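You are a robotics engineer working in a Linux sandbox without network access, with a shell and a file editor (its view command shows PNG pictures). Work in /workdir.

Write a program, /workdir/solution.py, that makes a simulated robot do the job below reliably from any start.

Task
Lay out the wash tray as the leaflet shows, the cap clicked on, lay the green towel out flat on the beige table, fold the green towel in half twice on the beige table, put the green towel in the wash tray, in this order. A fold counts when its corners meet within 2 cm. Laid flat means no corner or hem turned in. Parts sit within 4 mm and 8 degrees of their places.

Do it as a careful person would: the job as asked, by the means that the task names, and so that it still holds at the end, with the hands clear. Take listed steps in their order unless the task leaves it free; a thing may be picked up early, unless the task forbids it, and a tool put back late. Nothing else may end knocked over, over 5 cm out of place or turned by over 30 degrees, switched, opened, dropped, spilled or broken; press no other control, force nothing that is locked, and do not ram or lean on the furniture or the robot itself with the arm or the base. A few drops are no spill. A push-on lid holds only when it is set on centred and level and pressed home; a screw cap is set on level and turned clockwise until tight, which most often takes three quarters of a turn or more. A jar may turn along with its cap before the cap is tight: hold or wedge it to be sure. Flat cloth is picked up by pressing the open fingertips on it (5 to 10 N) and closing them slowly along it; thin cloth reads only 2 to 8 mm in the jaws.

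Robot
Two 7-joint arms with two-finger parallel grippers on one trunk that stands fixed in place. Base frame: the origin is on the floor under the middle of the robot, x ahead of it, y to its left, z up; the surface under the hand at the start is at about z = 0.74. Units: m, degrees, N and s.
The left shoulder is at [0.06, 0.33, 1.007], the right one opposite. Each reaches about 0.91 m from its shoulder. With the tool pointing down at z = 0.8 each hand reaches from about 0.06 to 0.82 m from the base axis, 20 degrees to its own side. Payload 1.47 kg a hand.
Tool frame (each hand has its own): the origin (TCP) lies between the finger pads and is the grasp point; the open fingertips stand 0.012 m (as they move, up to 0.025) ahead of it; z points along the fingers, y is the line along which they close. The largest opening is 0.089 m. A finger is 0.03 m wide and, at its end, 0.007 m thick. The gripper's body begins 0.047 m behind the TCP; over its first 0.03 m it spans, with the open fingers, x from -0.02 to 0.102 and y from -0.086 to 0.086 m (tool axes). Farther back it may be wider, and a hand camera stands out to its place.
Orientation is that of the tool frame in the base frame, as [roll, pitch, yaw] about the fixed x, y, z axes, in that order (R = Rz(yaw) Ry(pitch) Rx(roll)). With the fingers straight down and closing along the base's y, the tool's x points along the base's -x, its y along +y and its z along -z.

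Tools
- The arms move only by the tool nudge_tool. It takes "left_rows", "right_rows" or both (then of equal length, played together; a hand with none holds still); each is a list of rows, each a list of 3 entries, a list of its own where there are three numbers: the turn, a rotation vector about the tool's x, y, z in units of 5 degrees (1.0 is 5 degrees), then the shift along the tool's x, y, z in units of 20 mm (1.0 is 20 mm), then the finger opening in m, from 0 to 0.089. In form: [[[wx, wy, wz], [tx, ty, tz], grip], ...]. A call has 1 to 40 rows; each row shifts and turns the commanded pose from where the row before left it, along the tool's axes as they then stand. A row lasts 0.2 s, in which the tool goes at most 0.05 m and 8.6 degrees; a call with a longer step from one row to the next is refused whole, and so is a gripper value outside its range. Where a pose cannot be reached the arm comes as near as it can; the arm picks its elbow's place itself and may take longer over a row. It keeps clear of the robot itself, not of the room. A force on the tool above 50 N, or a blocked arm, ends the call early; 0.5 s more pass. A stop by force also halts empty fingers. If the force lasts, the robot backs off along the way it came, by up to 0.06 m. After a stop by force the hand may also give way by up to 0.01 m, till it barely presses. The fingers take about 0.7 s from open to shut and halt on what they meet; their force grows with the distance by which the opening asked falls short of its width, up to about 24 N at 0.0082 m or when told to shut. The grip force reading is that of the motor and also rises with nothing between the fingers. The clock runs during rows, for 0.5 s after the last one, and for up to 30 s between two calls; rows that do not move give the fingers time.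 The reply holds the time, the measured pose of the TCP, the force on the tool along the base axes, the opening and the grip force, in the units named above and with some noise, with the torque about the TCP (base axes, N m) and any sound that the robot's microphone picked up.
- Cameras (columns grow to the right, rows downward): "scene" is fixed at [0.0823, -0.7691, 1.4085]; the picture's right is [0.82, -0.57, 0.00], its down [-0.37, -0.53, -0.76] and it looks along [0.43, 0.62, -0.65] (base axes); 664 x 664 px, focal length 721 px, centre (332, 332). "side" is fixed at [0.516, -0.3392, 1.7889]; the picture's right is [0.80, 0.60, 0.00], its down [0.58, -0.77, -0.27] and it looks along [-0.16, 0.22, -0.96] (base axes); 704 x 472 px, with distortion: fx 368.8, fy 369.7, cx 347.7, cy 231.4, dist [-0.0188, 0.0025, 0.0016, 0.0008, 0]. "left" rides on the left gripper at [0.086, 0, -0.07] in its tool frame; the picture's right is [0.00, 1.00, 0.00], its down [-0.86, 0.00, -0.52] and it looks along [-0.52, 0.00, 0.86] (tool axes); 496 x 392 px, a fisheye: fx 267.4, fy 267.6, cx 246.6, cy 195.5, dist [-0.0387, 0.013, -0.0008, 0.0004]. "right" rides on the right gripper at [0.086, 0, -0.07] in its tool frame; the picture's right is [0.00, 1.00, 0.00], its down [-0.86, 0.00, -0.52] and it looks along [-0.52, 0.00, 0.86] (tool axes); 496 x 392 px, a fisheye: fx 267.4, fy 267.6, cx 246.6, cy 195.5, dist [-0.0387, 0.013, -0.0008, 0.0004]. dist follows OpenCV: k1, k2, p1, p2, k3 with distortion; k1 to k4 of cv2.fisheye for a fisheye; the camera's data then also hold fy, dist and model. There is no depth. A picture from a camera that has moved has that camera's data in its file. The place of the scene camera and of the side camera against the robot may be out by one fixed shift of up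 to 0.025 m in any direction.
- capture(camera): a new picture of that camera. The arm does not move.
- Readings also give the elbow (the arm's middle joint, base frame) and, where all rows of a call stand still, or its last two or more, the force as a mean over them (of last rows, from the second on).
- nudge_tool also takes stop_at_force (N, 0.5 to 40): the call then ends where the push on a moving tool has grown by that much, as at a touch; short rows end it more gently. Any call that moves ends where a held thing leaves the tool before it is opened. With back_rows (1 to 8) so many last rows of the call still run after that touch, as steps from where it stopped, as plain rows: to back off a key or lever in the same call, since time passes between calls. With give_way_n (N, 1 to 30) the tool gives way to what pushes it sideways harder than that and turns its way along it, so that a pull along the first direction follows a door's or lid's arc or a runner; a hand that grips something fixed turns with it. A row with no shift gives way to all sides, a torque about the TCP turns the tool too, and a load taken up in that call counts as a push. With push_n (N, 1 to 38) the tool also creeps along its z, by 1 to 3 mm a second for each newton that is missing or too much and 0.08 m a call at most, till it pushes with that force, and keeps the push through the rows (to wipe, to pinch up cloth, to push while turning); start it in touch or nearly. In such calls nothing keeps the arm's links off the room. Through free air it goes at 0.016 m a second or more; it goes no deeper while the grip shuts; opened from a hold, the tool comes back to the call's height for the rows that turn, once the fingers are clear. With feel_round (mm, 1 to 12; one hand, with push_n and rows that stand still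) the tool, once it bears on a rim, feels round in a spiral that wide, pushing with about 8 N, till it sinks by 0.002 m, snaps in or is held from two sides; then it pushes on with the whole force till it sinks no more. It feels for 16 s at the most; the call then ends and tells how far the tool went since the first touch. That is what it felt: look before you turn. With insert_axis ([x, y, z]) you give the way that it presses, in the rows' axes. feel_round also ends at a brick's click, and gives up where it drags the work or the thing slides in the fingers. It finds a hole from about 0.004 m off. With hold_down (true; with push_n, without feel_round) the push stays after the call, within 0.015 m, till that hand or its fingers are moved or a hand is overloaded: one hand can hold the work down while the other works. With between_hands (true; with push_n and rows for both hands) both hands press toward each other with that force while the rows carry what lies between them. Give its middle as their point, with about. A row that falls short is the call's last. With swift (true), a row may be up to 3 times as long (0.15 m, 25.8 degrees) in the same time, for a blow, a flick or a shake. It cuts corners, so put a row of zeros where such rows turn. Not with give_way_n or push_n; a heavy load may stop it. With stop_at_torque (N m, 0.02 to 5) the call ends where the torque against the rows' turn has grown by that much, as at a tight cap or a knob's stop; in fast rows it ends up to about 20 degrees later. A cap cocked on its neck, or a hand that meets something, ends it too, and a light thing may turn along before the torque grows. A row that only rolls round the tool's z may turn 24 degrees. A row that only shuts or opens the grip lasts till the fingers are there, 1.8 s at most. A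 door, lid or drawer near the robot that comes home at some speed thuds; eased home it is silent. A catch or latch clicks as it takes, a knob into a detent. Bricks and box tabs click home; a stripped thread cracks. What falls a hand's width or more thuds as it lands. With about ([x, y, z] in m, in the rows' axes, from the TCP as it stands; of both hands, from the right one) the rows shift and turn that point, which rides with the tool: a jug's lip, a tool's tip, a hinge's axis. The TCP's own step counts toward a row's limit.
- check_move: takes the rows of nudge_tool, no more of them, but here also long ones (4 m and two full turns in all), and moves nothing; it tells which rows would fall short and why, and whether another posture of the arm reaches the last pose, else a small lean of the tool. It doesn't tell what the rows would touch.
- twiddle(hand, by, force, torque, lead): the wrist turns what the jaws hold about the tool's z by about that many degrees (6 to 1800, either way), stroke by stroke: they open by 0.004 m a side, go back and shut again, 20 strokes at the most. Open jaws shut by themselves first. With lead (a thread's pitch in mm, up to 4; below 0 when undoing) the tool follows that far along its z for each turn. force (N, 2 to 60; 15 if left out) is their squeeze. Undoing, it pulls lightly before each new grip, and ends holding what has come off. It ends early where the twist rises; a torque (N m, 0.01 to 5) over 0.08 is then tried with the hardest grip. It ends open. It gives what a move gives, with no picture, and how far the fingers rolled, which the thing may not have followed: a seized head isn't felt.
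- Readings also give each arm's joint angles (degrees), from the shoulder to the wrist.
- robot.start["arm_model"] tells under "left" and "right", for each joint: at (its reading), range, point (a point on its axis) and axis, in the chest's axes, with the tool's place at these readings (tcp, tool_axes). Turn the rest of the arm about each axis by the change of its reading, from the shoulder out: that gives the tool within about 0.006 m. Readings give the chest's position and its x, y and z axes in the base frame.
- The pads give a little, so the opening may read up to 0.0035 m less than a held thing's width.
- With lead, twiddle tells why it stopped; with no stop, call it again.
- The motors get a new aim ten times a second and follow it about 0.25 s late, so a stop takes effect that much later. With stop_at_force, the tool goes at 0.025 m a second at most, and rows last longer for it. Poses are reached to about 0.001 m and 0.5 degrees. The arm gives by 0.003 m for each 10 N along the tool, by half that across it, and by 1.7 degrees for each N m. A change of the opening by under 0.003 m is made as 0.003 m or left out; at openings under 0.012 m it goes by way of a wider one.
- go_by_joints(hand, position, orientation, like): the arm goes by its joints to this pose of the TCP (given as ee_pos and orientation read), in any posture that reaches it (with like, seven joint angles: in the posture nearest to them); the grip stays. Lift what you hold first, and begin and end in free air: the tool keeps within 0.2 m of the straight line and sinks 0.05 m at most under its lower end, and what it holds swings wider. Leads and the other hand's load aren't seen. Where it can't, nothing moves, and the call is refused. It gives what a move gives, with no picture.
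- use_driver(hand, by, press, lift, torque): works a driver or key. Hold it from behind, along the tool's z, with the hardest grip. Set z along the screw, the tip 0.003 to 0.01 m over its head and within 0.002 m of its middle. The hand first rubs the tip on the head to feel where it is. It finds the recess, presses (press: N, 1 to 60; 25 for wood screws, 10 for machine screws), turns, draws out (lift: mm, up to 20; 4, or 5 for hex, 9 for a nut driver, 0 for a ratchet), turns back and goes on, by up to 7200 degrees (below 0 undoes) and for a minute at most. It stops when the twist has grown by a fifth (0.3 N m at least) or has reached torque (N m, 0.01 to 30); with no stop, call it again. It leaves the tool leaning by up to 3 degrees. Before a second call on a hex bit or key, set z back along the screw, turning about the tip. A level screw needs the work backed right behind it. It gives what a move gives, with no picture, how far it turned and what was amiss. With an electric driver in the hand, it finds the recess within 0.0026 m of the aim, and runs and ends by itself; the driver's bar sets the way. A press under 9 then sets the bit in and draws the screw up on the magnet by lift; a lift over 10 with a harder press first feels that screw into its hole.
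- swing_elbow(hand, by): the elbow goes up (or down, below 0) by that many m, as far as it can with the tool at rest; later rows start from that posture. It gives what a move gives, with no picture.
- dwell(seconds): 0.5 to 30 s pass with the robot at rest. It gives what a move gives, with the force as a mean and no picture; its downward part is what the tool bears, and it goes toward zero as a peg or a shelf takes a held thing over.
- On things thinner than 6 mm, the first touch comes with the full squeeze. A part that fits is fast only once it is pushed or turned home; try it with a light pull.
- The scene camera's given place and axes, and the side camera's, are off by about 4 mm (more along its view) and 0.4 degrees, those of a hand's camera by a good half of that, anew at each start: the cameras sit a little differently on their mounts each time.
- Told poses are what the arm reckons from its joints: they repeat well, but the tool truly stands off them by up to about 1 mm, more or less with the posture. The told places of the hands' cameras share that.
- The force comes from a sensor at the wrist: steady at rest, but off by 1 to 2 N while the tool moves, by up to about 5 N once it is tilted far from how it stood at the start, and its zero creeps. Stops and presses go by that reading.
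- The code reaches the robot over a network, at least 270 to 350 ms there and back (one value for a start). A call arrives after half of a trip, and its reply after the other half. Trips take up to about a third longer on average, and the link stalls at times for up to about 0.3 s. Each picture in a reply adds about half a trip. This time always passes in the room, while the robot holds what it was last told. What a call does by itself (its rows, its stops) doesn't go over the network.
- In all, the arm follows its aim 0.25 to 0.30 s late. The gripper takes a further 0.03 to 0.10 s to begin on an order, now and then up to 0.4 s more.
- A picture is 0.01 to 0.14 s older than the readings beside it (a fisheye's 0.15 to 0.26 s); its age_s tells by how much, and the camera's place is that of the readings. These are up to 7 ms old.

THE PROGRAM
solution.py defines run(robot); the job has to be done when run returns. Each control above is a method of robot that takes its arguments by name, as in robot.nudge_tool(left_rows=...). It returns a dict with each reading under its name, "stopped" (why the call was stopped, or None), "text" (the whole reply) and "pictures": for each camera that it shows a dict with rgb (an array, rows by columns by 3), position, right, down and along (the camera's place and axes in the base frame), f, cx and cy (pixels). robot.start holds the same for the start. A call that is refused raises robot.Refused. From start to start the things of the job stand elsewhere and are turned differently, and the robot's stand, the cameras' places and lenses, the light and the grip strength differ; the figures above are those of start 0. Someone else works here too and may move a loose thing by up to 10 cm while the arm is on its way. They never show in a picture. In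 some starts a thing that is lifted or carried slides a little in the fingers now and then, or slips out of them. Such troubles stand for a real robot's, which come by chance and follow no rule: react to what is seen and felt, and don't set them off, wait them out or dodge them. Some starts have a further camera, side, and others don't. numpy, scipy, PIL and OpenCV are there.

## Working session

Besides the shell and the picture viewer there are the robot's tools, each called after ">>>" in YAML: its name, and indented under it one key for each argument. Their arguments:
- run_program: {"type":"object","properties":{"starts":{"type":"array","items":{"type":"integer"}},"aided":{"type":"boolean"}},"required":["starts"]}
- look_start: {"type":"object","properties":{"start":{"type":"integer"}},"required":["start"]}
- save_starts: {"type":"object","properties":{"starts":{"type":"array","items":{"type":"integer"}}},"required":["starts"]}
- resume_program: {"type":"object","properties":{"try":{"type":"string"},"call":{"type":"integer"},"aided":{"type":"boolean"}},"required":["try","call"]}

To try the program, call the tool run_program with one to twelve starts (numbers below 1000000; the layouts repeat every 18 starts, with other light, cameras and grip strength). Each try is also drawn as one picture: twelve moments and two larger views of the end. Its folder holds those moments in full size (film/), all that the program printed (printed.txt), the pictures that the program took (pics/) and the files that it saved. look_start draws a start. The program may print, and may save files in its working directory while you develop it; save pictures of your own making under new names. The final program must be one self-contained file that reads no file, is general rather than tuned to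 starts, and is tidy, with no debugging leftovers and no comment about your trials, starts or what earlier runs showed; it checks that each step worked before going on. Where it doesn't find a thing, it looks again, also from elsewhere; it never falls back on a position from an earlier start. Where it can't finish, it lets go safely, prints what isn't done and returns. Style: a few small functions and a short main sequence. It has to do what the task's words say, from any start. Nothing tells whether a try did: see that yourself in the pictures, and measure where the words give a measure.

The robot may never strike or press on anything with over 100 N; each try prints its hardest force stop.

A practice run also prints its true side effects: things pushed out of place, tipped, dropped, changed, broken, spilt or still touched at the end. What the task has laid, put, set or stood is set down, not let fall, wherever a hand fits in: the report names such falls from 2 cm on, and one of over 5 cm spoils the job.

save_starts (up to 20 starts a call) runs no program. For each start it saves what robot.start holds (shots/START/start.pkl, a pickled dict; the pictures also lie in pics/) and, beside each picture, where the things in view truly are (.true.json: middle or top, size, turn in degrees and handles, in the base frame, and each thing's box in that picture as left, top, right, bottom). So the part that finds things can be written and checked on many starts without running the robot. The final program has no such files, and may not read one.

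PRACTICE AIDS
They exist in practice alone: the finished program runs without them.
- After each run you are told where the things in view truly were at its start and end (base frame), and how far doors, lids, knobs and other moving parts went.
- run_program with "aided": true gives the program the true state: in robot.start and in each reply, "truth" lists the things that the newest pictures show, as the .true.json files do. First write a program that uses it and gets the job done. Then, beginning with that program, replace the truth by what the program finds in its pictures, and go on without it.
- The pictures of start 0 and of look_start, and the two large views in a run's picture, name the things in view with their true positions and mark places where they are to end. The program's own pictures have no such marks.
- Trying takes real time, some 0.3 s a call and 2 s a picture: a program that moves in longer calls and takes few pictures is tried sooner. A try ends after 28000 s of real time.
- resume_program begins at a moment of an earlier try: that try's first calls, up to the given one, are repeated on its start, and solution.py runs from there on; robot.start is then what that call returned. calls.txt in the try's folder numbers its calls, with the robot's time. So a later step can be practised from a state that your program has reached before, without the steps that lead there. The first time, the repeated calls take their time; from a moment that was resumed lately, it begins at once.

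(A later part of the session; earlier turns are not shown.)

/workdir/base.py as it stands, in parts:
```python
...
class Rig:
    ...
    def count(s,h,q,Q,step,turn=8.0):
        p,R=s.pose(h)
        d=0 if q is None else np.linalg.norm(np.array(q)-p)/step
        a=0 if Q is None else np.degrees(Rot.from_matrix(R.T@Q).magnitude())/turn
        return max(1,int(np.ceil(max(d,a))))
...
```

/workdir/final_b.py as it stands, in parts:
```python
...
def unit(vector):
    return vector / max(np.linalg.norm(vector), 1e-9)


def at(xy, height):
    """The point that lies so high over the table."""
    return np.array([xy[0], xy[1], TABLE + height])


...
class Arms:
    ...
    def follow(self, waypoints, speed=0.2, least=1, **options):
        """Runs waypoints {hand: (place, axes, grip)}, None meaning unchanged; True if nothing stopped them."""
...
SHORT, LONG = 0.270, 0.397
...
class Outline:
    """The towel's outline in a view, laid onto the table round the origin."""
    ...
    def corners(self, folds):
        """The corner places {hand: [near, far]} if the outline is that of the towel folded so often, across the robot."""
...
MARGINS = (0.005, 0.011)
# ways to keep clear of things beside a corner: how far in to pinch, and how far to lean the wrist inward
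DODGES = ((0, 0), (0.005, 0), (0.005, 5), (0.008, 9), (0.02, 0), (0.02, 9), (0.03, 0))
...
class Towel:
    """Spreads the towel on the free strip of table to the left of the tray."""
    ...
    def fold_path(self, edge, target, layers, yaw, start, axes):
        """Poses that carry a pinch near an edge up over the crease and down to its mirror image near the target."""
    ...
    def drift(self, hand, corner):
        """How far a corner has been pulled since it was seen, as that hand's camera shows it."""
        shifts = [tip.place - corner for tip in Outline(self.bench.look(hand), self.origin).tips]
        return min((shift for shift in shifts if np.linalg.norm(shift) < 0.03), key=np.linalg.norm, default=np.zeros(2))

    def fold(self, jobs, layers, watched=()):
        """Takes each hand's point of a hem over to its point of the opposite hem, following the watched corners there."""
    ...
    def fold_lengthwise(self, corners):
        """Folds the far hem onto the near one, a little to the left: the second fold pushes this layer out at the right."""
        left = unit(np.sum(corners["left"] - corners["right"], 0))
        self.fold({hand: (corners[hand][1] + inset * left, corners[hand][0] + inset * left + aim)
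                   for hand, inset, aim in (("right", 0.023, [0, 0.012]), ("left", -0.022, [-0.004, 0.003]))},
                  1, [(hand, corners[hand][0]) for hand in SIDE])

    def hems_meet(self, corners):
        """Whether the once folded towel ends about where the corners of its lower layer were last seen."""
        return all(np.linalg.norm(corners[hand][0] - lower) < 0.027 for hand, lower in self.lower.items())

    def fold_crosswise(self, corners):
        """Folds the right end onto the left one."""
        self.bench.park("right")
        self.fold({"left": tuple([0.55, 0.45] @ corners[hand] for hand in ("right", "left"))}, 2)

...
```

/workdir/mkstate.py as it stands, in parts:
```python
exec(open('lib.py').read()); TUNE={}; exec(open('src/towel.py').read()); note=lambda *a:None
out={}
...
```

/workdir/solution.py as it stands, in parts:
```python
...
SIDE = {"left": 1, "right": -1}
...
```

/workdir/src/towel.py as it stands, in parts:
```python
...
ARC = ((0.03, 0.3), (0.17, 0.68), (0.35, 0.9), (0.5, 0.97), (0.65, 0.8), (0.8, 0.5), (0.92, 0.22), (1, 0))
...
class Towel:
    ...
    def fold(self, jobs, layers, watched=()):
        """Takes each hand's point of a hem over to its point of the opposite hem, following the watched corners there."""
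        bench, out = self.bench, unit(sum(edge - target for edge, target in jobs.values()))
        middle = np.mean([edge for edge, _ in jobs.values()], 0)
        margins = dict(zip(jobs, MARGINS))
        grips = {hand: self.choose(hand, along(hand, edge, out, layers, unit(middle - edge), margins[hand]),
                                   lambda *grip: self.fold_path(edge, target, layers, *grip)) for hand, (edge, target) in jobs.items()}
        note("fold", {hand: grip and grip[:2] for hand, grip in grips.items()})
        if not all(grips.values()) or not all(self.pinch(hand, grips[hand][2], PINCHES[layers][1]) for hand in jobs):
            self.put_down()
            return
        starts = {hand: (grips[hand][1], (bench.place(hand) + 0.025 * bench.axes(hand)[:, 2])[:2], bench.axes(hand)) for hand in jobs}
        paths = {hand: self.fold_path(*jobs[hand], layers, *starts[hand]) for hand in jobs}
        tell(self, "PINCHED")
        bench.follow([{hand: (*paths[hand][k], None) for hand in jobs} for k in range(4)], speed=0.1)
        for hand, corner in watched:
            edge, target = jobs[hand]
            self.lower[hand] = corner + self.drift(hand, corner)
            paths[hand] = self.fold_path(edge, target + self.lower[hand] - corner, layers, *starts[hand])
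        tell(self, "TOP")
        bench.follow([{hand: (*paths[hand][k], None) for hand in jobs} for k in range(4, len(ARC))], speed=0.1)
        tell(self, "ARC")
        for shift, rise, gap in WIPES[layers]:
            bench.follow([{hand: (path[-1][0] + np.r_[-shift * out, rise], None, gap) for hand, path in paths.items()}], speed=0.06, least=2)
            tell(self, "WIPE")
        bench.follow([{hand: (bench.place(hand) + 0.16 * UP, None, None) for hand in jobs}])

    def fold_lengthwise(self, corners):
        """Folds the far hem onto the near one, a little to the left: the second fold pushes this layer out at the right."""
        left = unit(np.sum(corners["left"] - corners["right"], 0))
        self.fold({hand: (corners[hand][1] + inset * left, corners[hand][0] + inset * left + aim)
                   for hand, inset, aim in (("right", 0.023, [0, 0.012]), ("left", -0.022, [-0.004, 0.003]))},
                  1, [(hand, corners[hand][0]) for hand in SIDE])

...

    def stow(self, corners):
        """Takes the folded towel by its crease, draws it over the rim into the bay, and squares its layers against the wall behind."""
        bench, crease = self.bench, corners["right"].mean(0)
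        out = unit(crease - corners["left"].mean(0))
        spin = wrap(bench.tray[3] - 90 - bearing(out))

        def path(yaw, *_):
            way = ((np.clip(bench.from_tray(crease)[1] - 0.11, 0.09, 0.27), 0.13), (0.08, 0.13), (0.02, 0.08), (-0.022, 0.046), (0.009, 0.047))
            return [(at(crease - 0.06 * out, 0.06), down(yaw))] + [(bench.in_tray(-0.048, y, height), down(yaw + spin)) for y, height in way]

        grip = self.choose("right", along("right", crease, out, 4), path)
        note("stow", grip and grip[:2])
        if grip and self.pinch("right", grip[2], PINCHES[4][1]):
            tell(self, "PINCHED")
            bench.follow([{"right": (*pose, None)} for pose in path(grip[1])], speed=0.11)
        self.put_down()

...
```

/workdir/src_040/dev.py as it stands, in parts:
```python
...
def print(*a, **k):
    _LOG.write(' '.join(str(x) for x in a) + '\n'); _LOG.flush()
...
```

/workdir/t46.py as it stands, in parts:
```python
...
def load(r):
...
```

```bash
cd /workdir; cp -r src src_041; python3 - <<'E'
p='src/towel.py'; s=open(p).read()
i=s.index("        for hand, corner in watched:"); j=s.index("        bench.follow([{hand: (*paths[hand][k], None) for hand in jobs} for k in range(4, len(ARC))]")
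print(s[i:j])
i=s.index("    def fold_lengthwise"); j=s.index("    def stow"); print(s[i:j])
E
```

```text
        for hand, corner in watched:
            edge, target = jobs[hand]
            self.lower[hand] = corner + self.drift(hand, corner)
            paths[hand] = self.fold_path(edge, target + self.lower[hand] - corner, layers, *starts[hand])
        tell(self, "TOP")

    def fold_lengthwise(self, corners):
        """Folds the far hem onto the near one, a little to the left: the second fold pushes this layer out at the right."""
        left = unit(np.sum(corners["left"] - corners["right"], 0))
        self.fold({hand: (corners[hand][1] + inset * left, corners[hand][0] + inset * left + aim)
                   for hand, inset, aim in (("right", 0.023, [0, 0.012]), ("left", -0.022, [-0.004, 0.003]))},
                  1, [(hand, corners[hand][0]) for hand in SIDE])

    def hems_meet(self, corners):
        """Whether the once folded towel ends about where the corners of its lower layer were last seen."""
        note("hems", [corners[hand][0] - lower for hand, lower in self.lower.items()])
        return all(np.linalg.norm(corners[hand][0] - lower) < 0.027 for hand, lower in self.lower.items())

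    def fold_crosswise(self, corners):
        """Folds the right end onto the left one."""
        self.bench.park("right")
        self.fold({"left": tuple([0.55, 0.45] @ corners[hand] for hand in ("right", "left"))}, 2)
```

```bash
cd /workdir; python3 - <<'E'
p='src/towel.py'; s=open(p).read()
def rep(a,b):
    global s
    assert s.count(a)==1,a; s=s.replace(a,b)
rep('''        for hand, corner in watched:
            edge, target = jobs[hand]
            self.lower[hand] = corner + self.drift(hand, corner)
            paths[hand] = self.fold_path(edge, target + self.lower[hand] - corner, layers, *starts[hand])
''','''        for hand, corner in watched:
            (edge, target), drift = jobs[hand], self.drift(hand, corner)
            self.lower[hand] = corner + drift
            paths[hand] = self.fold_path(edge, target + drift + INTAKE[hand] * (drift @ out) * out, layers, *starts[hand])
''')
rep('''        left = unit(np.sum(corners["left"] - corners["right"], 0))
''','''        left = unit(np.sum(corners["left"] - corners["right"], 0))
        slack = SHORT - np.linalg.norm(corners["left"][1] - corners["left"][0])
        aims = ("right", 0.023, [0, 0.012]), ("left", -0.022, [INTAKE["left"] * slack - 0.0056, 0.003])
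''')
rep('''        self.fold({hand: (corners[hand][1] + inset * left, corners[hand][0] + inset * left + aim)
                   for hand, inset, aim in (("right", 0.023, [0, 0.012]), ("left", -0.022, [-0.004, 0.003]))},
''','''        self.fold({hand: (corners[hand][1] + inset * left, corners[hand][0] + inset * left + aim) for hand, inset, aim in aims},
''')
rep("< 0.027 for hand, lower","< 0.022 for hand, lower")
rep('''        """Folds the right end onto the left one."""
        self.bench.park("right")
        self.fold({"left": tuple([0.55, 0.45] @ corners[hand] for hand in ("right", "left"))}, 2)
''','''        """Folds the right end onto the left one, midway between its two layers if the upper one juts out."""
        edge, target = ([0.55, 0.45] @ corners[hand] for hand in ("right", "left"))
        jut = max(self.lower["left"][0] - corners["left"][0, 0] - 0.007, 0)
        self.bench.park("right")
        self.fold({"left": (edge, target + [jut / 2, 0.002])}, 2)
''')
rep("# ways to keep clear of things beside a corner","# the share of a side's slack, and of the pull at its near corner, that ends up in that hand's pinch\nINTAKE = {\"left\": 0.8, \"right\": 0.0}\n# ways to keep clear of things beside a corner")
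open(p,'w').write(s)
E
python3 final.py; diff final_b.py solution.py; grep -n "def fold(" -A8 solution.py | head -12
cat > t50.py <<'E'
import pickle,numpy as np, solution as S, final_b as F, types
for r in ('041_start148','041_start153','041_start149','041_start146'):
  vs,t=pickle.load(open(f'/tmp/{r}.pkl','rb'))
  for M in (F,S):
    log=[]
    class B(M.Arms):
        def __init__(s): s.tray=t; s.clutter=np.zeros((1,3)); s.pos={}
        def park(s,h): pass
        def look(s,h): return vs[1 if h=='left' else 2]
        def place(s,h): return s.pos[h][0]
        def axes(s,h): return s.pos[h][1]
        def follow(s,w,**k): log.append(w); return True
    b=B(); T=M.Towel(b,np.zeros((1,3)))
    T.choose=lambda h,ways,path:next(ways)
    def pinch(h,p,th): b.pos[h]=(M.at(p[0][0]+p[0][3],.028),p[0][1]); return True
    T.pinch=pinch
    T.fold_lengthwise(M.Outline(vs[0],t[:2]).corners(0)); a={h:(p[0][:2]*1000).round(1) for h,p in log[1][-1].items()}
    C=M.Outline(vs[3],t[:2]).corners(1); ok=T.hems_meet(C); log.clear(); T.fold_crosswise(C)
    print(r,M.__name__,a,ok,(log[1][-1]['left'][0][:2]*1000).round(1))
E
python3 t50.py
```

```text
1408 lines
993a994,995
> # the share of a side's slack, and of the pull at its near corner, that ends up in that hand's pinch
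> INTAKE = {"left": 0.8, "right": 0.0}
1314,1316c1316,1318
<             edge, target = jobs[hand]
<             self.lower[hand] = corner + self.drift(hand, corner)
<             paths[hand] = self.fold_path(edge, target + self.lower[hand] - corner, layers, *starts[hand])
---
>             (edge, target), drift = jobs[hand], self.drift(hand, corner)
>             self.lower[hand] = corner + drift
>             paths[hand] = self.fold_path(edge, target + drift + INTAKE[hand] * (drift @ out) * out, layers, *starts[hand])
1325,1326c1327,1329
<         self.fold({hand: (corners[hand][1] + inset * left, corners[hand][0] + inset * left + aim)
<                    for hand, inset, aim in (("right", 0.023, [0, 0.012]), ("left", -0.022, [-0.004, 0.003]))},
---
>         slack = SHORT - np.linalg.norm(corners["left"][1] - corners["left"][0])
>         aims = ("right", 0.023, [0, 0.012]), ("left", -0.022, [INTAKE["left"] * slack - 0.0056, 0.003])
>         self.fold({hand: (corners[hand][1] + inset * left, corners[hand][0] + inset * left + aim) for hand, inset, aim in aims},
1331c1334
<         return all(np.linalg.norm(corners[hand][0] - lower) < 0.027 for hand, lower in self.lower.items())
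---
>         return all(np.linalg.norm(corners[hand][0] - lower) < 0.022 for hand, lower in self.lower.items())
1334c1337,1339
<         """Folds the right end onto the left one."""
---
>         """Folds the right end onto the left one, midway between its two layers if the upper one juts out."""
>         edge, target = ([0.55, 0.45] @ corners[hand] for hand in ("right", "left"))
>         jut = max(self.lower["left"][0] - corners["left"][0, 0] - 0.007, 0)
1336c1341
<         self.fold({"left": tuple([0.55, 0.45] @ corners[hand] for hand in ("right", "left"))}, 2)
---
>         self.fold({"left": (edge, target + [jut / 2, 0.002])}, 2)
1302:    def fold(self, jobs, layers, watched=()):
1303-        """Takes each hand's point of a hem over to its point of the opposite hem, following the watched corners there."""
1304-        bench, out = self.bench, unit(sum(edge - target for edge, target in jobs.values()))
1305-        middle = np.mean([edge for edge, _ in jobs.values()], 0)
1306-        margins = dict(zip(jobs, MARGINS))
1307-        grips = {hand: self.choose(hand, along(hand, edge, out, layers, unit(middle - edge), margins[hand]),
1308-                                   lambda *grip: self.fold_path(edge, target, layers, *grip)) for hand, (edge, target) in jobs.items()}
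1309-        if not all(grips.values()) or not all(self.pinch(hand, grips[hand][2], PINCHES[layers][1]) for hand in jobs):
1310-            self.put_down()
041_start148 final_b {'right': array([ 400.9, -219.6]), 'left': array([420.2, 129.2])} True [421.6 103.7]
041_start148 solution {'right': array([ 400.9, -219.5]), 'left': array([427.5, 128.9])} False [429.2 105.7]
041_start153 final_b {'right': array([ 343.5, -169.3]), 'left': array([355. , 180.7])} True [359.6 152. ]
041_start153 solution {'right': array([ 343.5, -169.3]), 'left': array([363.8, 180.6])} True [365.5 154. ]
041_start149 final_b {'right': array([383.7, -15.3]), 'left': array([413.3, 330.5])} True [427.8 307.4]
041_start149 solution {'right': array([383.7, -15.3]), 'left': array([416.4, 329.8])} True [427.8 309.4]
041_start146 final_b {'right': array([ 316.7, -166.8]), 'left': array([341.5, 178.9])} True [357.6 154.9]
041_start146 solution {'right': array([ 316.7, -166.9]), 'left': array([344.2, 178.4])} True [357.6 156.9]
```

```bash
cd /workdir; python3 - <<'E'
p='src/towel.py'; s=open(p).read()
def rep(a,b):
    global s
    assert s.count(a)==1,a; s=s.replace(a,b)
rep('''        self.fold({hand: (corners[hand][1] + inset * left, corners[hand][0] + inset * left + aim) for hand, inset, aim in aims},
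                  1, [(hand, corners[hand][0]) for hand in SIDE])
''','''        jobs = {hand: (corners[hand][1] + inset * left, corners[hand][0] + inset * left + aim) for hand, inset, aim in aims}
        self.lower = {hand: corners[hand][0] for hand in SIDE}
        self.fold(jobs, 1, list(self.lower.items()))
''')
open(p,'w').write(s)
E
python3 final.py; python3 t50.py | grep solution; cp solution.py final_c.py
```

```text
1409 lines
041_start148 solution {'right': array([ 400.9, -219.5]), 'left': array([427.5, 128.9])} False [429.2 105.7]
041_start153 solution {'right': array([ 343.5, -169.3]), 'left': array([363.8, 180.6])} True [365.5 154. ]
041_start149 solution {'right': array([383.7, -15.3]), 'left': array([416.4, 329.8])} True [427.8 309.4]
041_start146 solution {'right': array([ 316.7, -166.9]), 'left': array([344.2, 178.4])} True [357.6 156.9]
```

>>> run_program:
  starts: [159,160,161,162,163,164,165,166,167,168,169,174]

```text
start 159: the program ran to its end; ended at 700 s after 295 calls; force stops 0; side effects: none; picture: runs/042_start159/film.png
truly, at the start (base frame, m): white soap dish middle [0.586, -0.116, 0.749], turned 8.0 degrees; pink soap middle [0.569, 0.136, 0.753], turned -162.0 degrees; orange hand scrubber middle [0.577, 0.042, 0.755], turned -90.0 degrees; yellow lotion bottle middle [0.713, 0.164, 0.793], turned -31.0 degrees; white push cap middle [0.44, 0.228, 0.751], turned -151.0 degrees; green towel middle [0.313, 0.087, 0.764], its own corners [[0.318, 0.073, 0.743], [0.255, -0.011, 0.754], [0.29, 0.169, 0.743], [0.43, 0.042, 0.743]], 22% lying open; beige table top [0.547, 0.233, 0.74], turned 90.0 degrees; wash tray top [0.351, -0.34, 0.746], turned 90.0 degrees; pink fridge bottle middle [0.445, 0.31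, 0.815], turned 90.0 degrees; pink fridge bottle middle [0.54, 0.31, 0.815], turned 90.0 degrees; pink fridge bottle middle [0.54, 0.4, 0.815], turned 90.0 degrees; steel brush cup middle [0.35, 0.3, 0.77], turned -90.0 degrees; small yellow funnel middle [0.445, 0.4, 0.775], turned 90.0 degrees; wash tray middle [0.395, -0.34, 0.754], turned -90.0 degrees; small yellow funnel middle [0.35, 0.39, 0.775], turned 90.0 degrees; short bottle brush middle [0.272, 0.345, 0.806], turned -90.0 degrees
truly, at the end (base frame, m): white soap dish middle [0.501, -0.254, 0.769], turned 90.0 degrees; pink soap middle [0.501, -0.254, 0.777], turned -90.0 degrees; orange hand scrubber middle [0.501, -0.349, 0.773], turned 90.0 degrees; yellow lotion bottle middle [0.5, -0.431, 0.801], turned -84.0 degrees; white push cap middle [0.5, -0.431, 0.853], turned -63.0 degrees; green towel middle [0.344, -0.297, 0.759], its own corners [[0.272, -0.206, 0.749], [0.272, -0.207, 0.755], [0.28, -0.204, 0.763], [0.28, -0.215, 0.769]], 25% lying open; beige table top [0.547, 0.233, 0.74], turned 90.0 degrees; wash tray top [0.351, -0.34, 0.746], turned 90.0 degrees; pink fridge bottle middle [0.445, 0.31, 0.815], turned 90.0 degrees; pink fridge bottle middle [0.54, 0.4, 0.815], turned 90.0 degrees; black funnel peg middle [0.295, 0.475, 0.795], turned -90.0 degrees; short bottle brush middle [0.272, 0.345, 0.806], turned -90.0 degrees; small yellow funnel middle [0.35, 0.39, 0.775], turned 90.0 degrees; pink fridge bottle middle [0.54, 0.31, 0.815], turned 90.0 degrees; small yellow funnel middle [0.445, 0.4, 0.775], turned 90.0 degrees; steel brush cup middle [0.349, 0.303, 0.77], turned -90.0 degrees

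start 160: the program ran to its end; ended at 661 s after 299 calls; force stops 0; side effects: none; picture: runs/042_start160/film.png
truly, at the start (base frame, m): white soap dish middle [0.442, -0.108, 0.749], turned -32.0 degrees; pink soap middle [0.567, -0.047, 0.753], turned 43.0 degrees; orange hand scrubber middle [0.739, 0.038, 0.755], turned -80.0 degrees; yellow lotion bottle middle [0.502, 0.183, 0.793], turned 4.0 degrees; white push cap middle [0.67, 0.219, 0.751], turned -155.0 degrees; green towel middle [0.352, 0.04, 0.766], its own corners [[0.343, 0.029, 0.743], [0.275, -0.041, 0.75], [0.377, 0.127, 0.743], [0.444, -0.034, 0.743]], 23% lying open; beige table top [0.547, 0.183, 0.74], turned 90.0 degrees; wash tray top [0.351, -0.39, 0.746], turned 90.0 degrees; pink fridge bottle middle [0.445, 0.26, 0.815], turned 90.0 degrees; pink fridge bottle middle [0.54, 0.26, 0.815], turned 90.0 degrees; pink fridge bottle middle [0.54, 0.35, 0.815], turned 90.0 degrees; steel brush cup middle [0.35, 0.25, 0.77], turned -90.0 degrees; short bottle brush middle [0.272, 0.295, 0.806], turned -90.0 degrees; small yellow funnel middle [0.445, 0.35, 0.775], turned 90.0 degrees; small yellow funnel middle [0.35, 0.34, 0.775], turned 90.0 degrees; wash tray middle [0.395, -0.39, 0.754], turned -90.0 degrees
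truly, at the end (base frame, m): white soap dish middle [0.5, -0.306, 0.769], turned -90.0 degrees; pink soap middle [0.5, -0.305, 0.777], turned 90.0 degrees; orange hand scrubber middle [0.502, -0.399, 0.773], turned 90.0 degrees; yellow lotion bottle middle [0.501, -0.48, 0.801], turned -93.0 degrees; white push cap middle [0.501, -0.48, 0.853], turned -160.0 degrees; green towel middle [0.35, -0.347, 0.759], its own corners [[0.288, -0.254, 0.749], [0.283, -0.255, 0.757], [0.289, -0.254, 0.762], [0.29, -0.264, 0.772]], 25% lying open; beige table top [0.547, 0.183, 0.74], turned 90.0 degrees; wash tray top [0.351, -0.39, 0.746], turned 90.0 degrees; pink fridge bottle middle [0.445, 0.26, 0.815], turned 90.0 degrees; black funnel peg middle [0.295, 0.425, 0.795], turned -90.0 degrees; pink fridge bottle middle [0.54, 0.35, 0.815], turned 90.0 degrees; black funnel peg middle [0.295, 0.48, 0.795], turned -90.0 degrees; small yellow funnel middle [0.35, 0.34, 0.775], turned 90.0 degrees; short bottle brush middle [0.272, 0.295, 0.806], turned -90.0 degrees; white bottle peg middle [0.295, 0.54, 0.803], turned -90.0 degrees; small yellow funnel middle [0.445, 0.35, 0.775], turned 90.0 degrees

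start 161: the program ran to its end; ended at 1082 s after 458 calls; force stops 0; side effects: none; picture: runs/042_start161/film.png
truly, at the start (base frame, m): white soap dish middle [0.477, -0.015, 0.749], turned 143.0 degrees; pink soap middle [0.659, 0.322, 0.753], turned 48.0 degrees; orange hand scrubber middle [0.592, 0.107, 0.755], turned -120.0 degrees; yellow lotion bottle middle [0.743, 0.092, 0.793], turned -112.0 degrees; white push cap middle [0.56, 0.208, 0.751], turned -164.0 degrees; green towel middle [0.329, 0.128, 0.762], its own corners [[0.323, 0.107, 0.743], [0.254, 0.036, 0.751], [0.342, 0.224, 0.743], [0.435, 0.051, 0.744]], 26% lying open; beige table top [0.547, 0.283, 0.74], turned 90.0 degrees; wash tray top [0.351, -0.29, 0.746], turned 90.0 degrees; pink fridge bottle middle [0.445, 0.36, 0.815], turned 90.0 degrees; wash tray middle [0.395, -0.29, 0.754], turned -90.0 degrees; pink fridge bottle middle [0.54, 0.36, 0.815], turned 90.0 degrees; steel brush cup middle [0.35, 0.35, 0.77], turned -90.0 degrees; short bottle brush middle [0.272, 0.395, 0.806], turned -90.0 degrees; pink fridge bottle middle [0.54, 0.45, 0.815], turned 90.0 degrees; small yellow funnel middle [0.35, 0.44, 0.775], turned 90.0 degrees; small yellow funnel middle [0.445, 0.45, 0.775], turned 90.0 degrees
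truly, at the end (base frame, m): white soap dish middle [0.501, -0.205, 0.769], turned 90.0 degrees; pink soap middle [0.5, -0.205, 0.777], turned 90.0 degrees; orange hand scrubber middle [0.503, -0.297, 0.773], turned -90.0 degrees; yellow lotion bottle middle [0.501, -0.379, 0.801], turned -91.0 degrees; white push cap middle [0.501, -0.379, 0.853], turned -165.0 degrees; green towel middle [0.346, -0.246, 0.759], its own corners [[0.281, -0.164, 0.77], [0.28, -0.154, 0.759], [0.273, -0.16, 0.755], [0.275, -0.16, 0.749]], 25% lying open; beige table top [0.547, 0.283, 0.74], turned 90.0 degrees; wash tray top [0.351, -0.29, 0.746], turned 90.0 degrees; pink fridge bottle middle [0.445, 0.36, 0.815], turned 90.0 degrees; pink fridge bottle middle [0.54, 0.36, 0.815], turned 90.0 degrees; pink fridge bottle middle [0.54, 0.45, 0.815], turned 90.0 degrees; short bottle brush middle [0.272, 0.395, 0.806], turned -90.0 degrees; steel brush cup middle [0.35, 0.35, 0.77], turned -90.0 degrees; small yellow funnel middle [0.35, 0.44, 0.775], turned 90.0 degrees; black funnel peg middle [0.295, 0.525, 0.795], turned -90.0 degrees; small yellow funnel middle [0.445, 0.45, 0.775], turned 90.0 degrees

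start 162: the program ran to its end; ended at 1000 s after 436 calls; force stops 0; side effects: none; picture: runs/042_start162/film.png
truly, at the start (base frame, m): white soap dish middle [0.528, -0.166, 0.749], turned -150.0 degrees; pink soap middle [0.727, 0.026, 0.753], turned -154.0 degrees; orange hand scrubber middle [0.603, -0.041, 0.755], turned -97.0 degrees; yellow lotion bottle middle [0.631, 0.252, 0.793], turned -22.0 degrees; white push cap middle [0.737, -0.072, 0.751], turned 62.0 degrees; green towel middle [0.339, 0.038, 0.766], its own corners [[0.343, 0.023, 0.743], [0.319, -0.077, 0.755], [0.277, 0.118, 0.743], [0.441, 0.013, 0.753]], 23% lying open; beige table top [0.547, 0.183, 0.74], turned 90.0 degrees; wash tray top [0.351, -0.39, 0.746], turned 90.0 degrees; pink fridge bottle middle [0.445, 0.26, 0.815], turned 90.0 degrees; pink fridge bottle middle [0.54, 0.26, 0.815], turned 90.0 degrees; steel brush cup middle [0.35, 0.25, 0.77], turned -90.0 degrees; pink fridge bottle middle [0.54, 0.35, 0.815], turned 90.0 degrees; short bottle brush middle [0.272, 0.295, 0.806], turned -90.0 degrees; small yellow funnel middle [0.445, 0.35, 0.775], turned 90.0 degrees; small yellow funnel middle [0.35, 0.34, 0.775], turned 90.0 degrees; wash tray middle [0.395, -0.39, 0.754], turned -90.0 degrees
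truly, at the end (base frame, m): white soap dish middle [0.501, -0.306, 0.769], turned -89.0 degrees; pink soap middle [0.502, -0.307, 0.777], turned -89.0 degrees; orange hand scrubber middle [0.504, -0.399, 0.773], turned -90.0 degrees; yellow lotion bottle middle [0.503, -0.48, 0.801], turned -90.0 degrees; white push cap middle [0.503, -0.48, 0.853], turned -125.0 degrees; green towel middle [0.343, -0.346, 0.758], its own corners [[0.264, -0.262, 0.755], [0.272, -0.262, 0.749], [0.271, -0.27, 0.775], [0.272, -0.256, 0.762]], 26% lying open; beige table top [0.547, 0.183, 0.74], turned 90.0 degrees; wash tray top [0.352, -0.391, 0.746], turned 90.0 degrees; pink fridge bottle middle [0.445, 0.26, 0.815], turned 90.0 degrees; black funnel peg middle [0.295, 0.425, 0.795], turned -90.0 degrees; pink fridge bottle middle [0.54, 0.35, 0.815], turned 90.0 degrees; black funnel peg middle [0.295, 0.48, 0.795], turned -90.0 degrees; small yellow funnel middle [0.35, 0.34, 0.775], turned 90.0 degrees; short bottle brush middle [0.272, 0.295, 0.806], turned -90.0 degrees; small yellow funnel middle [0.445, 0.35, 0.775], turned 90.0 degrees; pink fridge bottle middle [0.54, 0.26, 0.815], turned 90.0 degrees

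start 163: the program ran to its end; ended at 702 s after 324 calls; force stops 0; side effects: none; picture: runs/042_start163/film.png
truly, at the start (base frame, m): white soap dish middle [0.642, 0.023, 0.749], turned 74.0 degrees; pink soap middle [0.459, -0.102, 0.753], turned 81.0 degrees; orange hand scrubber middle [0.56, 0.141, 0.755], turned -57.0 degrees; yellow lotion bottle middle [0.648, 0.251, 0.793], turned 127.0 degrees; white push cap middle [0.715, 0.157, 0.751], turned 91.0 degrees; green towel middle [0.351, 0.096, 0.763], its own corners [[0.359, 0.08, 0.743], [0.294, -0.009, 0.751], [0.319, 0.169, 0.762], [0.471, 0.053, 0.743]], 25% lying open; beige table top [0.547, 0.233, 0.74], turned 90.0 degrees; wash tray top [0.351, -0.34, 0.746], turned 90.0 degrees; pink fridge bottle middle [0.54, 0.31, 0.815], turned 90.0 degrees; pink fridge bottle middle [0.54, 0.4, 0.815], turned 90.0 degrees; pink fridge bottle middle [0.445, 0.31, 0.815], turned 90.0 degrees; wash tray middle [0.395, -0.34, 0.754], turned -90.0 degrees; small yellow funnel middle [0.445, 0.4, 0.775], turned 90.0 degrees; steel brush cup middle [0.35, 0.3, 0.77], turned -90.0 degrees; small yellow funnel middle [0.35, 0.39, 0.775], turned 90.0 degrees; wash tray leaflet middle [0.756, -0.266, 0.873], turned -96.0 degrees
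truly, at the end (base frame, m): white soap dish middle [0.5, -0.254, 0.769], turned 90.0 degrees; pink soap middle [0.5, -0.254, 0.777], turned 90.0 degrees; orange hand scrubber middle [0.501, -0.348, 0.773], turned -90.0 degrees; yellow lotion bottle middle [0.5, -0.429, 0.801], turned -91.0 degrees; white push cap middle [0.5, -0.429, 0.853], turned -90.0 degrees; green towel middle [0.347, -0.297, 0.759], its own corners [[0.281, -0.209, 0.749], [0.272, -0.21, 0.757], [0.273, -0.206, 0.763], [0.281, -0.214, 0.774]], 25% lying open; beige table top [0.547, 0.233, 0.74], turned 90.0 degrees; wash tray top [0.351, -0.34, 0.746], turned 90.0 degrees; pink fridge bottle middle [0.445, 0.31, 0.815], turned 90.0 degrees; pink fridge bottle middle [0.54, 0.4, 0.815], turned 90.0 degrees; black funnel peg middle [0.295, 0.475, 0.795], turned -90.0 degrees; small yellow funnel middle [0.35, 0.39, 0.775], turned 90.0 degrees; short bottle brush middle [0.272, 0.345, 0.806], turned -90.0 degrees; pink fridge bottle middle [0.54, 0.31, 0.815], turned 90.0 degrees; small yellow funnel middle [0.445, 0.4, 0.775], turned 90.0 degrees; steel brush cup middle [0.349, 0.3, 0.77], turned -91.0 degrees

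start 164: the program ran to its end; ended at 719 s after 331 calls; force stops 0; side effects: none; picture: runs/042_start164/film.png
truly, at the start (base frame, m): white soap dish middle [0.517, -0.094, 0.749], turned 129.0 degrees; pink soap middle [0.63, -0.05, 0.753], turned -67.0 degrees; orange hand scrubber middle [0.719, 0.065, 0.755], turned -66.0 degrees; yellow lotion bottle middle [0.665, 0.193, 0.793], turned -108.0 degrees; white push cap middle [0.628, -0.159, 0.751], turned -112.0 degrees; green towel middle [0.395, 0.036, 0.763], its own corners [[0.404, 0.023, 0.743], [0.356, -0.074, 0.751], [0.348, 0.12, 0.743], [0.509, -0.004, 0.744]], 24% lying open; beige table top [0.547, 0.183, 0.74], turned 90.0 degrees; wash tray top [0.351, -0.39, 0.746], turned 90.0 degrees; pink fridge bottle middle [0.445, 0.26, 0.815], turned 90.0 degrees; pink fridge bottle middle [0.54, 0.26, 0.815], turned 90.0 degrees; pink fridge bottle middle [0.54, 0.35, 0.815], turned 90.0 degrees; steel brush cup middle [0.35, 0.25, 0.77], turned -90.0 degrees; small yellow funnel middle [0.445, 0.35, 0.775], turned 90.0 degrees; wash tray middle [0.395, -0.39, 0.754], turned -90.0 degrees; small yellow funnel middle [0.35, 0.34, 0.775], turned 90.0 degrees; wash tray leaflet middle [0.766, -0.333, 0.873], turned -90.0 degrees
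truly, at the end (base frame, m): white soap dish middle [0.501, -0.305, 0.769], turned 90.0 degrees; pink soap middle [0.501, -0.306, 0.777], turned -90.0 degrees; orange hand scrubber middle [0.502, -0.398, 0.773], turned 90.0 degrees; yellow lotion bottle middle [0.502, -0.48, 0.801], turned -89.0 degrees; white push cap middle [0.502, -0.48, 0.853], turned -84.0 degrees; green towel middle [0.344, -0.347, 0.76], its own corners [[0.283, -0.254, 0.749], [0.278, -0.254, 0.758], [0.287, -0.254, 0.762], [0.284, -0.261, 0.774]], 24% lying open; beige table top [0.547, 0.183, 0.74], turned 90.0 degrees; wash tray top [0.351, -0.39, 0.746], turned 90.0 degrees; pink fridge bottle middle [0.445, 0.26, 0.815], turned 90.0 degrees; black funnel peg middle [0.295, 0.425, 0.795], turned -90.0 degrees; pink fridge bottle middle [0.54, 0.35, 0.815], turned 90.0 degrees; black funnel peg middle [0.295, 0.48, 0.795], turned -90.0 degrees; small yellow funnel middle [0.35, 0.34, 0.775], turned 90.0 degrees; short bottle brush middle [0.272, 0.295, 0.806], turned -90.0 degrees; white bottle peg middle [0.295, 0.54, 0.803], turned -90.0 degrees; small yellow funnel middle [0.445, 0.35, 0.775], turned 90.0 degrees

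start 165: the program ran to its end; ended at 1009 s after 438 calls; force stops 0; side effects: none; picture: runs/042_start165/film.png
truly, at the start (base frame, m): white soap dish middle [0.62, -0.194, 0.749], turned -97.0 degrees; pink soap middle [0.65, -0.037, 0.753], turned 96.0 degrees; orange hand scrubber middle [0.65, 0.084, 0.755], turned 80.0 degrees; yellow lotion bottle middle [0.758, 0.059, 0.793], turned 175.0 degrees; white push cap middle [0.547, -0.138, 0.751], turned -34.0 degrees; green towel middle [0.368, 0.038, 0.763], its own corners [[0.359, 0.021, 0.743], [0.316, -0.07, 0.749], [0.361, 0.155, 0.746], [0.468, -0.001, 0.743]], 25% lying open; beige table top [0.547, 0.183, 0.74], turned 90.0 degrees; wash tray top [0.351, -0.39, 0.746], turned 90.0 degrees; pink fridge bottle middle [0.445, 0.26, 0.815], turned 90.0 degrees; pink fridge bottle middle [0.54, 0.26, 0.815], turned 90.0 degrees; steel brush cup middle [0.35, 0.25, 0.77], turned -90.0 degrees; pink fridge bottle middle [0.54, 0.35, 0.815], turned 90.0 degrees; short bottle brush middle [0.272, 0.295, 0.806], turned -90.0 degrees; small yellow funnel middle [0.445, 0.35, 0.775], turned 90.0 degrees; wash tray middle [0.395, -0.39, 0.754], turned -90.0 degrees; small yellow funnel middle [0.35, 0.34, 0.775], turned 90.0 degrees
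truly, at the end (base frame, m): white soap dish middle [0.501, -0.305, 0.769], turned -90.0 degrees; pink soap middle [0.502, -0.306, 0.777], turned 90.0 degrees; orange hand scrubber middle [0.503, -0.398, 0.773], turned 90.0 degrees; yellow lotion bottle middle [0.502, -0.48, 0.801], turned -92.0 degrees; white push cap middle [0.502, -0.48, 0.853], turned 61.0 degrees; green towel middle [0.345, -0.347, 0.758], its own corners [[0.276, -0.257, 0.755], [0.276, -0.256, 0.749], [0.282, -0.262, 0.772], [0.288, -0.253, 0.761]], 25% lying open; beige table top [0.547, 0.183, 0.74], turned 90.0 degrees; wash tray top [0.352, -0.39, 0.746], turned 90.0 degrees; pink fridge bottle middle [0.445, 0.26, 0.815], turned 90.0 degrees; black funnel peg middle [0.295, 0.425, 0.795], turned -90.0 degrees; pink fridge bottle middle [0.54, 0.35, 0.815], turned 90.0 degrees; black funnel peg middle [0.295, 0.48, 0.795], turned -90.0 degrees; small yellow funnel middle [0.35, 0.34, 0.775], turned 90.0 degrees; short bottle brush middle [0.272, 0.295, 0.806], turned -90.0 degrees; white bottle peg middle [0.295, 0.54, 0.803], turned -90.0 degrees; small yellow funnel middle [0.445, 0.35, 0.775], turned 90.0 degrees

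start 166: the program ran to its end; ended at 678 s after 309 calls; force stops 0; side effects: none; picture: runs/042_start166/film.png
truly, at the start (base frame, m): white soap dish middle [0.57, -0.219, 0.749], turned 161.0 degrees; pink soap middle [0.862, -0.022, 0.753], turned -93.0 degrees; orange hand scrubber middle [0.654, 0.01, 0.755], turned -104.0 degrees; yellow lotion bottle middle [0.757, 0.058, 0.793], turned 47.0 degrees; white push cap middle [0.711, -0.078, 0.751], turned -62.0 degrees; green towel middle [0.445, -0.024, 0.761], its own corners [[0.448, -0.047, 0.743], [0.383, -0.134, 0.751], [0.428, 0.036, 0.743], [0.564, -0.083, 0.749]], 27% lying open; beige table top [0.647, 0.133, 0.74], turned 90.0 degrees; wash tray top [0.451, -0.44, 0.746], turned 90.0 degrees; pink fridge bottle middle [0.545, 0.21, 0.815], turned 90.0 degrees; steel brush cup middle [0.45, 0.2, 0.77], turned -90.0 degrees; short bottle brush middle [0.372, 0.245, 0.806], turned -90.0 degrees; pink fridge bottle middle [0.64, 0.21, 0.815], turned 90.0 degrees; small yellow funnel middle [0.45, 0.29, 0.775], turned 90.0 degrees; pink fridge bottle middle [0.64, 0.3, 0.815], turned 90.0 degrees; small yellow funnel middle [0.545, 0.3, 0.775], turned 90.0 degrees; black funnel peg middle [0.395, 0.375, 0.795], turned -90.0 degrees
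truly, at the end (base frame, m): white soap dish middle [0.604, -0.355, 0.769], turned 90.0 degrees; pink soap middle [0.606, -0.355, 0.777], turned -90.0 degrees; orange hand scrubber middle [0.605, -0.449, 0.773], turned -90.0 degrees; yellow lotion bottle middle [0.604, -0.53, 0.801], turned -91.0 degrees; white push cap middle [0.604, -0.53, 0.853], turned -49.0 degrees; green towel middle [0.443, -0.406, 0.76], its own corners [[0.367, -0.321, 0.768], [0.377, -0.312, 0.759], [0.366, -0.332, 0.756], [0.366, -0.322, 0.749]], 26% lying open; beige table top [0.647, 0.133, 0.74], turned 90.0 degrees; wash tray top [0.454, -0.44, 0.746], turned 90.0 degrees; black funnel peg middle [0.395, 0.375, 0.795], turned -90.0 degrees; short bottle brush middle [0.372, 0.245, 0.806], turned -90.0 degrees; peg strip middle [0.395, 0.5, 0.75], turned -90.0 degrees; small yellow funnel middle [0.45, 0.29, 0.775], turned 90.0 degrees; pink fridge bottle middle [0.545, 0.21, 0.815], turned 90.0 degrees; wash tray middle [0.498, -0.44, 0.754], turned -90.0 degrees; small yellow funnel middle [0.545, 0.3, 0.775], turned 90.0 degrees; steel brush cup middle [0.45, 0.2, 0.77], turned -90.0 degrees

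start 167: the program ran to its end; ended at 958 s after 412 calls; force stops 0; side effects: none; picture: runs/042_start167/film.png
truly, at the start (base frame, m): white soap dish middle [0.514, -0.004, 0.749], turned 155.0 degrees; pink soap middle [0.809, 0.139, 0.753], turned -98.0 degrees; orange hand scrubber middle [0.633, -0.016, 0.755], turned -154.0 degrees; yellow lotion bottle middle [0.67, 0.114, 0.793], turned 104.0 degrees; white push cap middle [0.659, 0.302, 0.751], turned 119.0 degrees; green towel middle [0.511, 0.214, 0.764], its own corners [[0.502, 0.199, 0.743], [0.429, 0.133, 0.751], [0.525, 0.322, 0.743], [0.598, 0.139, 0.747]], 24% lying open; beige table top [0.648, 0.332, 0.74], turned 90.0 degrees; wash tray top [0.451, -0.24, 0.746], turned 90.0 degrees; wash tray middle [0.495, -0.24, 0.754], turned -90.0 degrees; pink fridge bottle middle [0.545, 0.41, 0.815], turned 90.0 degrees; steel brush cup middle [0.45, 0.4, 0.77], turned -90.0 degrees; short bottle brush middle [0.372, 0.445, 0.806], turned -90.0 degrees; pink fridge bottle middle [0.64, 0.41, 0.815], turned 90.0 degrees; small yellow funnel middle [0.45, 0.49, 0.775], turned 90.0 degrees; small yellow funnel middle [0.545, 0.5, 0.775], turned 90.0 degrees; pink fridge bottle middle [0.64, 0.5, 0.815], turned 90.0 degrees
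truly, at the end (base frame, m): white soap dish middle [0.599, -0.156, 0.769], turned 90.0 degrees; pink soap middle [0.598, -0.156, 0.777], turned -89.0 degrees; orange hand scrubber middle [0.602, -0.248, 0.773], turned 90.0 degrees; yellow lotion bottle middle [0.601, -0.33, 0.801], turned -89.0 degrees; white push cap middle [0.601, -0.33, 0.853], turned -103.0 degrees; green towel middle [0.445, -0.201, 0.759], its own corners [[0.385, -0.108, 0.749], [0.376, -0.11, 0.756], [0.384, -0.104, 0.761], [0.38, -0.119, 0.772]], 25% lying open; beige table top [0.648, 0.332, 0.74], turned 90.0 degrees; wash tray top [0.451, -0.24, 0.746], turned 90.0 degrees; short bottle brush middle [0.372, 0.445, 0.806], turned -90.0 degrees; pink fridge bottle middle [0.545, 0.41, 0.815], turned 90.0 degrees; steel brush cup middle [0.45, 0.4, 0.77], turned -90.0 degrees; small yellow funnel middle [0.45, 0.49, 0.775], turned 90.0 degrees; black funnel peg middle [0.395, 0.575, 0.795], turned -90.0 degrees; pink fridge bottle middle [0.64, 0.41, 0.815], turned 90.0 degrees; black funnel peg middle [0.395, 0.63, 0.795], turned -90.0 degrees; small yellow funnel middle [0.545, 0.5, 0.775], turned 90.0 degrees

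start 168: the program ran to its end; ended at 694 s after 302 calls; force stops 0; side effects: none; picture: runs/042_start168/film.png
truly, at the start (base frame, m): white soap dish middle [0.426, -0.109, 0.749], turned 92.0 degrees; pink soap middle [0.644, 0.076, 0.753], turned -88.0 degrees; orange hand scrubber middle [0.634, 0.272, 0.755], turned -44.0 degrees; yellow lotion bottle middle [0.532, 0.16, 0.793], turned -123.0 degrees; white push cap middle [0.754, 0.148, 0.751], turned 32.0 degrees; green towel middle [0.342, 0.091, 0.764], its own corners [[0.348, 0.079, 0.743], [0.287, -0.012, 0.75], [0.323, 0.163, 0.743], [0.471, 0.044, 0.745]], 24% lying open; beige table top [0.548, 0.233, 0.74], turned 90.0 degrees; wash tray top [0.351, -0.34, 0.746], turned 90.0 degrees; pink fridge bottle middle [0.445, 0.31, 0.815], turned 90.0 degrees; pink fridge bottle middle [0.54, 0.31, 0.815], turned 90.0 degrees; steel brush cup middle [0.35, 0.3, 0.77], turned -90.0 degrees; pink fridge bottle middle [0.54, 0.4, 0.815], turned 90.0 degrees; short bottle brush middle [0.272, 0.345, 0.806], turned -90.0 degrees; small yellow funnel middle [0.445, 0.4, 0.775], turned 90.0 degrees; small yellow funnel middle [0.35, 0.39, 0.775], turned 90.0 degrees; wash tray middle [0.395, -0.34, 0.754], turned -90.0 degrees
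truly, at the end (base frame, m): white soap dish middle [0.501, -0.254, 0.769], turned 90.0 degrees; pink soap middle [0.501, -0.254, 0.777], turned -90.0 degrees; orange hand scrubber middle [0.502, -0.347, 0.773], turned 90.0 degrees; yellow lotion bottle middle [0.502, -0.43, 0.801], turned -92.0 degrees; white push cap middle [0.502, -0.43, 0.853], turned 32.0 degrees; green towel middle [0.356, -0.298, 0.76], its own corners [[0.292, -0.206, 0.749], [0.292, -0.213, 0.755], [0.292, -0.204, 0.757], [0.286, -0.212, 0.776]], 26% lying open; beige table top [0.548, 0.233, 0.74], turned 90.0 degrees; wash tray top [0.351, -0.34, 0.746], turned 90.0 degrees; pink fridge bottle middle [0.445, 0.31, 0.815], turned 90.0 degrees; pink fridge bottle middle [0.54, 0.4, 0.815], turned 90.0 degrees; black funnel peg middle [0.295, 0.475, 0.795], turned -90.0 degrees; short bottle brush middle [0.272, 0.345, 0.806], turned -90.0 degrees; small yellow funnel middle [0.35, 0.39, 0.775], turned 90.0 degrees; pink fridge bottle middle [0.54, 0.31, 0.815], turned 90.0 degrees; small yellow funnel middle [0.445, 0.4, 0.775], turned 90.0 degrees; steel brush cup middle [0.35, 0.3, 0.77], turned -90.0 degrees

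start 169: the program ran to its end; ended at 937 s after 407 calls; force stops 0; side effects: none; picture: runs/042_start169/film.png
truly, at the start (base frame, m): white soap dish middle [0.632, 0.001, 0.749], turned -94.0 degrees; pink soap middle [0.657, 0.109, 0.753], turned 75.0 degrees; orange hand scrubber middle [0.783, 0.158, 0.755], turned 164.0 degrees; yellow lotion bottle middle [0.68, 0.238, 0.793], turned 89.0 degrees; white push cap middle [0.755, 0.363, 0.751], turned 0.0 degrees; green towel middle [0.418, 0.208, 0.763], its own corners [[0.423, 0.192, 0.743], [0.358, 0.104, 0.751], [0.387, 0.301, 0.743], [0.531, 0.151, 0.747]], 25% lying open; beige table top [0.648, 0.332, 0.74], turned 90.0 degrees; wash tray top [0.451, -0.24, 0.746], turned 90.0 degrees; pink fridge bottle middle [0.545, 0.41, 0.815], turned 90.0 degrees; steel brush cup middle [0.45, 0.4, 0.77], turned -90.0 degrees; short bottle brush middle [0.372, 0.445, 0.806], turned -90.0 degrees; pink fridge bottle middle [0.64, 0.41, 0.815], turned 90.0 degrees; wash tray middle [0.495, -0.24, 0.754], turned -90.0 degrees; small yellow funnel middle [0.45, 0.49, 0.775], turned 90.0 degrees; pink fridge bottle middle [0.64, 0.5, 0.815], turned 90.0 degrees; small yellow funnel middle [0.545, 0.5, 0.775], turned 90.0 degrees
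truly, at the end (base frame, m): white soap dish middle [0.601, -0.154, 0.769], turned -90.0 degrees; pink soap middle [0.601, -0.154, 0.777], turned 90.0 degrees; orange hand scrubber middle [0.602, -0.249, 0.773], turned -90.0 degrees; yellow lotion bottle middle [0.602, -0.33, 0.801], turned -90.0 degrees; white push cap middle [0.602, -0.33, 0.853], turned 138.0 degrees; green towel middle [0.449, -0.204, 0.759], its own corners [[0.382, -0.119, 0.749], [0.38, -0.118, 0.756], [0.383, -0.104, 0.759], [0.383, -0.112, 0.77]], 25% lying open; beige table top [0.648, 0.332, 0.74], turned 90.0 degrees; wash tray top [0.451, -0.24, 0.746], turned 90.0 degrees; short bottle brush middle [0.372, 0.445, 0.806], turned -90.0 degrees; pink fridge bottle middle [0.545, 0.41, 0.815], turned 90.0 degrees; steel brush cup middle [0.45, 0.4, 0.77], turned -90.0 degrees; small yellow funnel middle [0.45, 0.49, 0.775], turned 90.0 degrees; black funnel peg middle [0.395, 0.575, 0.795], turned -90.0 degrees; pink fridge bottle middle [0.64, 0.41, 0.815], turned 90.0 degrees; black funnel peg middle [0.395, 0.63, 0.795], turned -90.0 degrees; small yellow funnel middle [0.545, 0.5, 0.775], turned 90.0 degrees

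start 174: the program ran to its end; ended at 1408 s after 594 calls; force stops 0; side effects: none; picture: runs/042_start174/film.png
truly, at the start (base frame, m): white soap dish middle [0.538, 0.004, 0.749], turned -165.0 degrees; pink soap middle [0.68, 0.042, 0.753], turned -38.0 degrees; orange hand scrubber middle [0.556, 0.261, 0.755], turned 130.0 degrees; yellow lotion bottle middle [0.675, 0.171, 0.793], turned 89.0 degrees; white push cap middle [0.758, 0.26, 0.751], turned 71.0 degrees; green towel middle [0.426, 0.104, 0.764], its own corners [[0.425, 0.089, 0.743], [0.364, 0.004, 0.754], [0.385, 0.215, 0.743], [0.53, 0.055, 0.747]], 25% lying open; beige table top [0.598, 0.282, 0.74], turned 90.0 degrees; wash tray top [0.401, -0.29, 0.746], turned 90.0 degrees; pink fridge bottle middle [0.495, 0.36, 0.815], turned 90.0 degrees; pink fridge bottle middle [0.59, 0.36, 0.815], turned 90.0 degrees; steel brush cup middle [0.4, 0.35, 0.77], turned -90.0 degrees; wash tray middle [0.445, -0.29, 0.754], turned -90.0 degrees; short bottle brush middle [0.322, 0.395, 0.806], turned -90.0 degrees; pink fridge bottle middle [0.59, 0.45, 0.815], turned 90.0 degrees; wash tray leaflet middle [0.758, -0.235, 0.873], turned -93.0 degrees; small yellow funnel middle [0.4, 0.44, 0.775], turned 90.0 degrees
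truly, at the end (base frame, m): white soap dish middle [0.552, -0.206, 0.769], turned -90.0 degrees; pink soap middle [0.553, -0.206, 0.777], turned -89.0 degrees; orange hand scrubber middle [0.554, -0.299, 0.773], turned 90.0 degrees; yellow lotion bottle middle [0.554, -0.38, 0.801], turned -85.0 degrees; white push cap middle [0.554, -0.38, 0.853], turned 116.0 degrees; green towel middle [0.401, -0.247, 0.76], its own corners [[0.334, -0.155, 0.749], [0.336, -0.156, 0.757], [0.344, -0.155, 0.761], [0.336, -0.163, 0.775]], 24% lying open; beige table top [0.598, 0.282, 0.74], turned 90.0 degrees; wash tray top [0.403, -0.291, 0.746], turned 90.0 degrees; pink fridge bottle middle [0.495, 0.36, 0.815], turned 90.0 degrees; short bottle brush middle [0.322, 0.395, 0.806], turned -90.0 degrees; steel brush cup middle [0.4, 0.35, 0.77], turned -90.0 degrees; small yellow funnel middle [0.4, 0.44, 0.775], turned 90.0 degrees; black funnel peg middle [0.345, 0.525, 0.795], turned -90.0 degrees; pink fridge bottle middle [0.59, 0.36, 0.815], turned 90.0 degrees; pink fridge bottle middle [0.59, 0.45, 0.815], turned 90.0 degrees; black funnel peg middle [0.345, 0.58, 0.795], turned -90.0 degrees
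```

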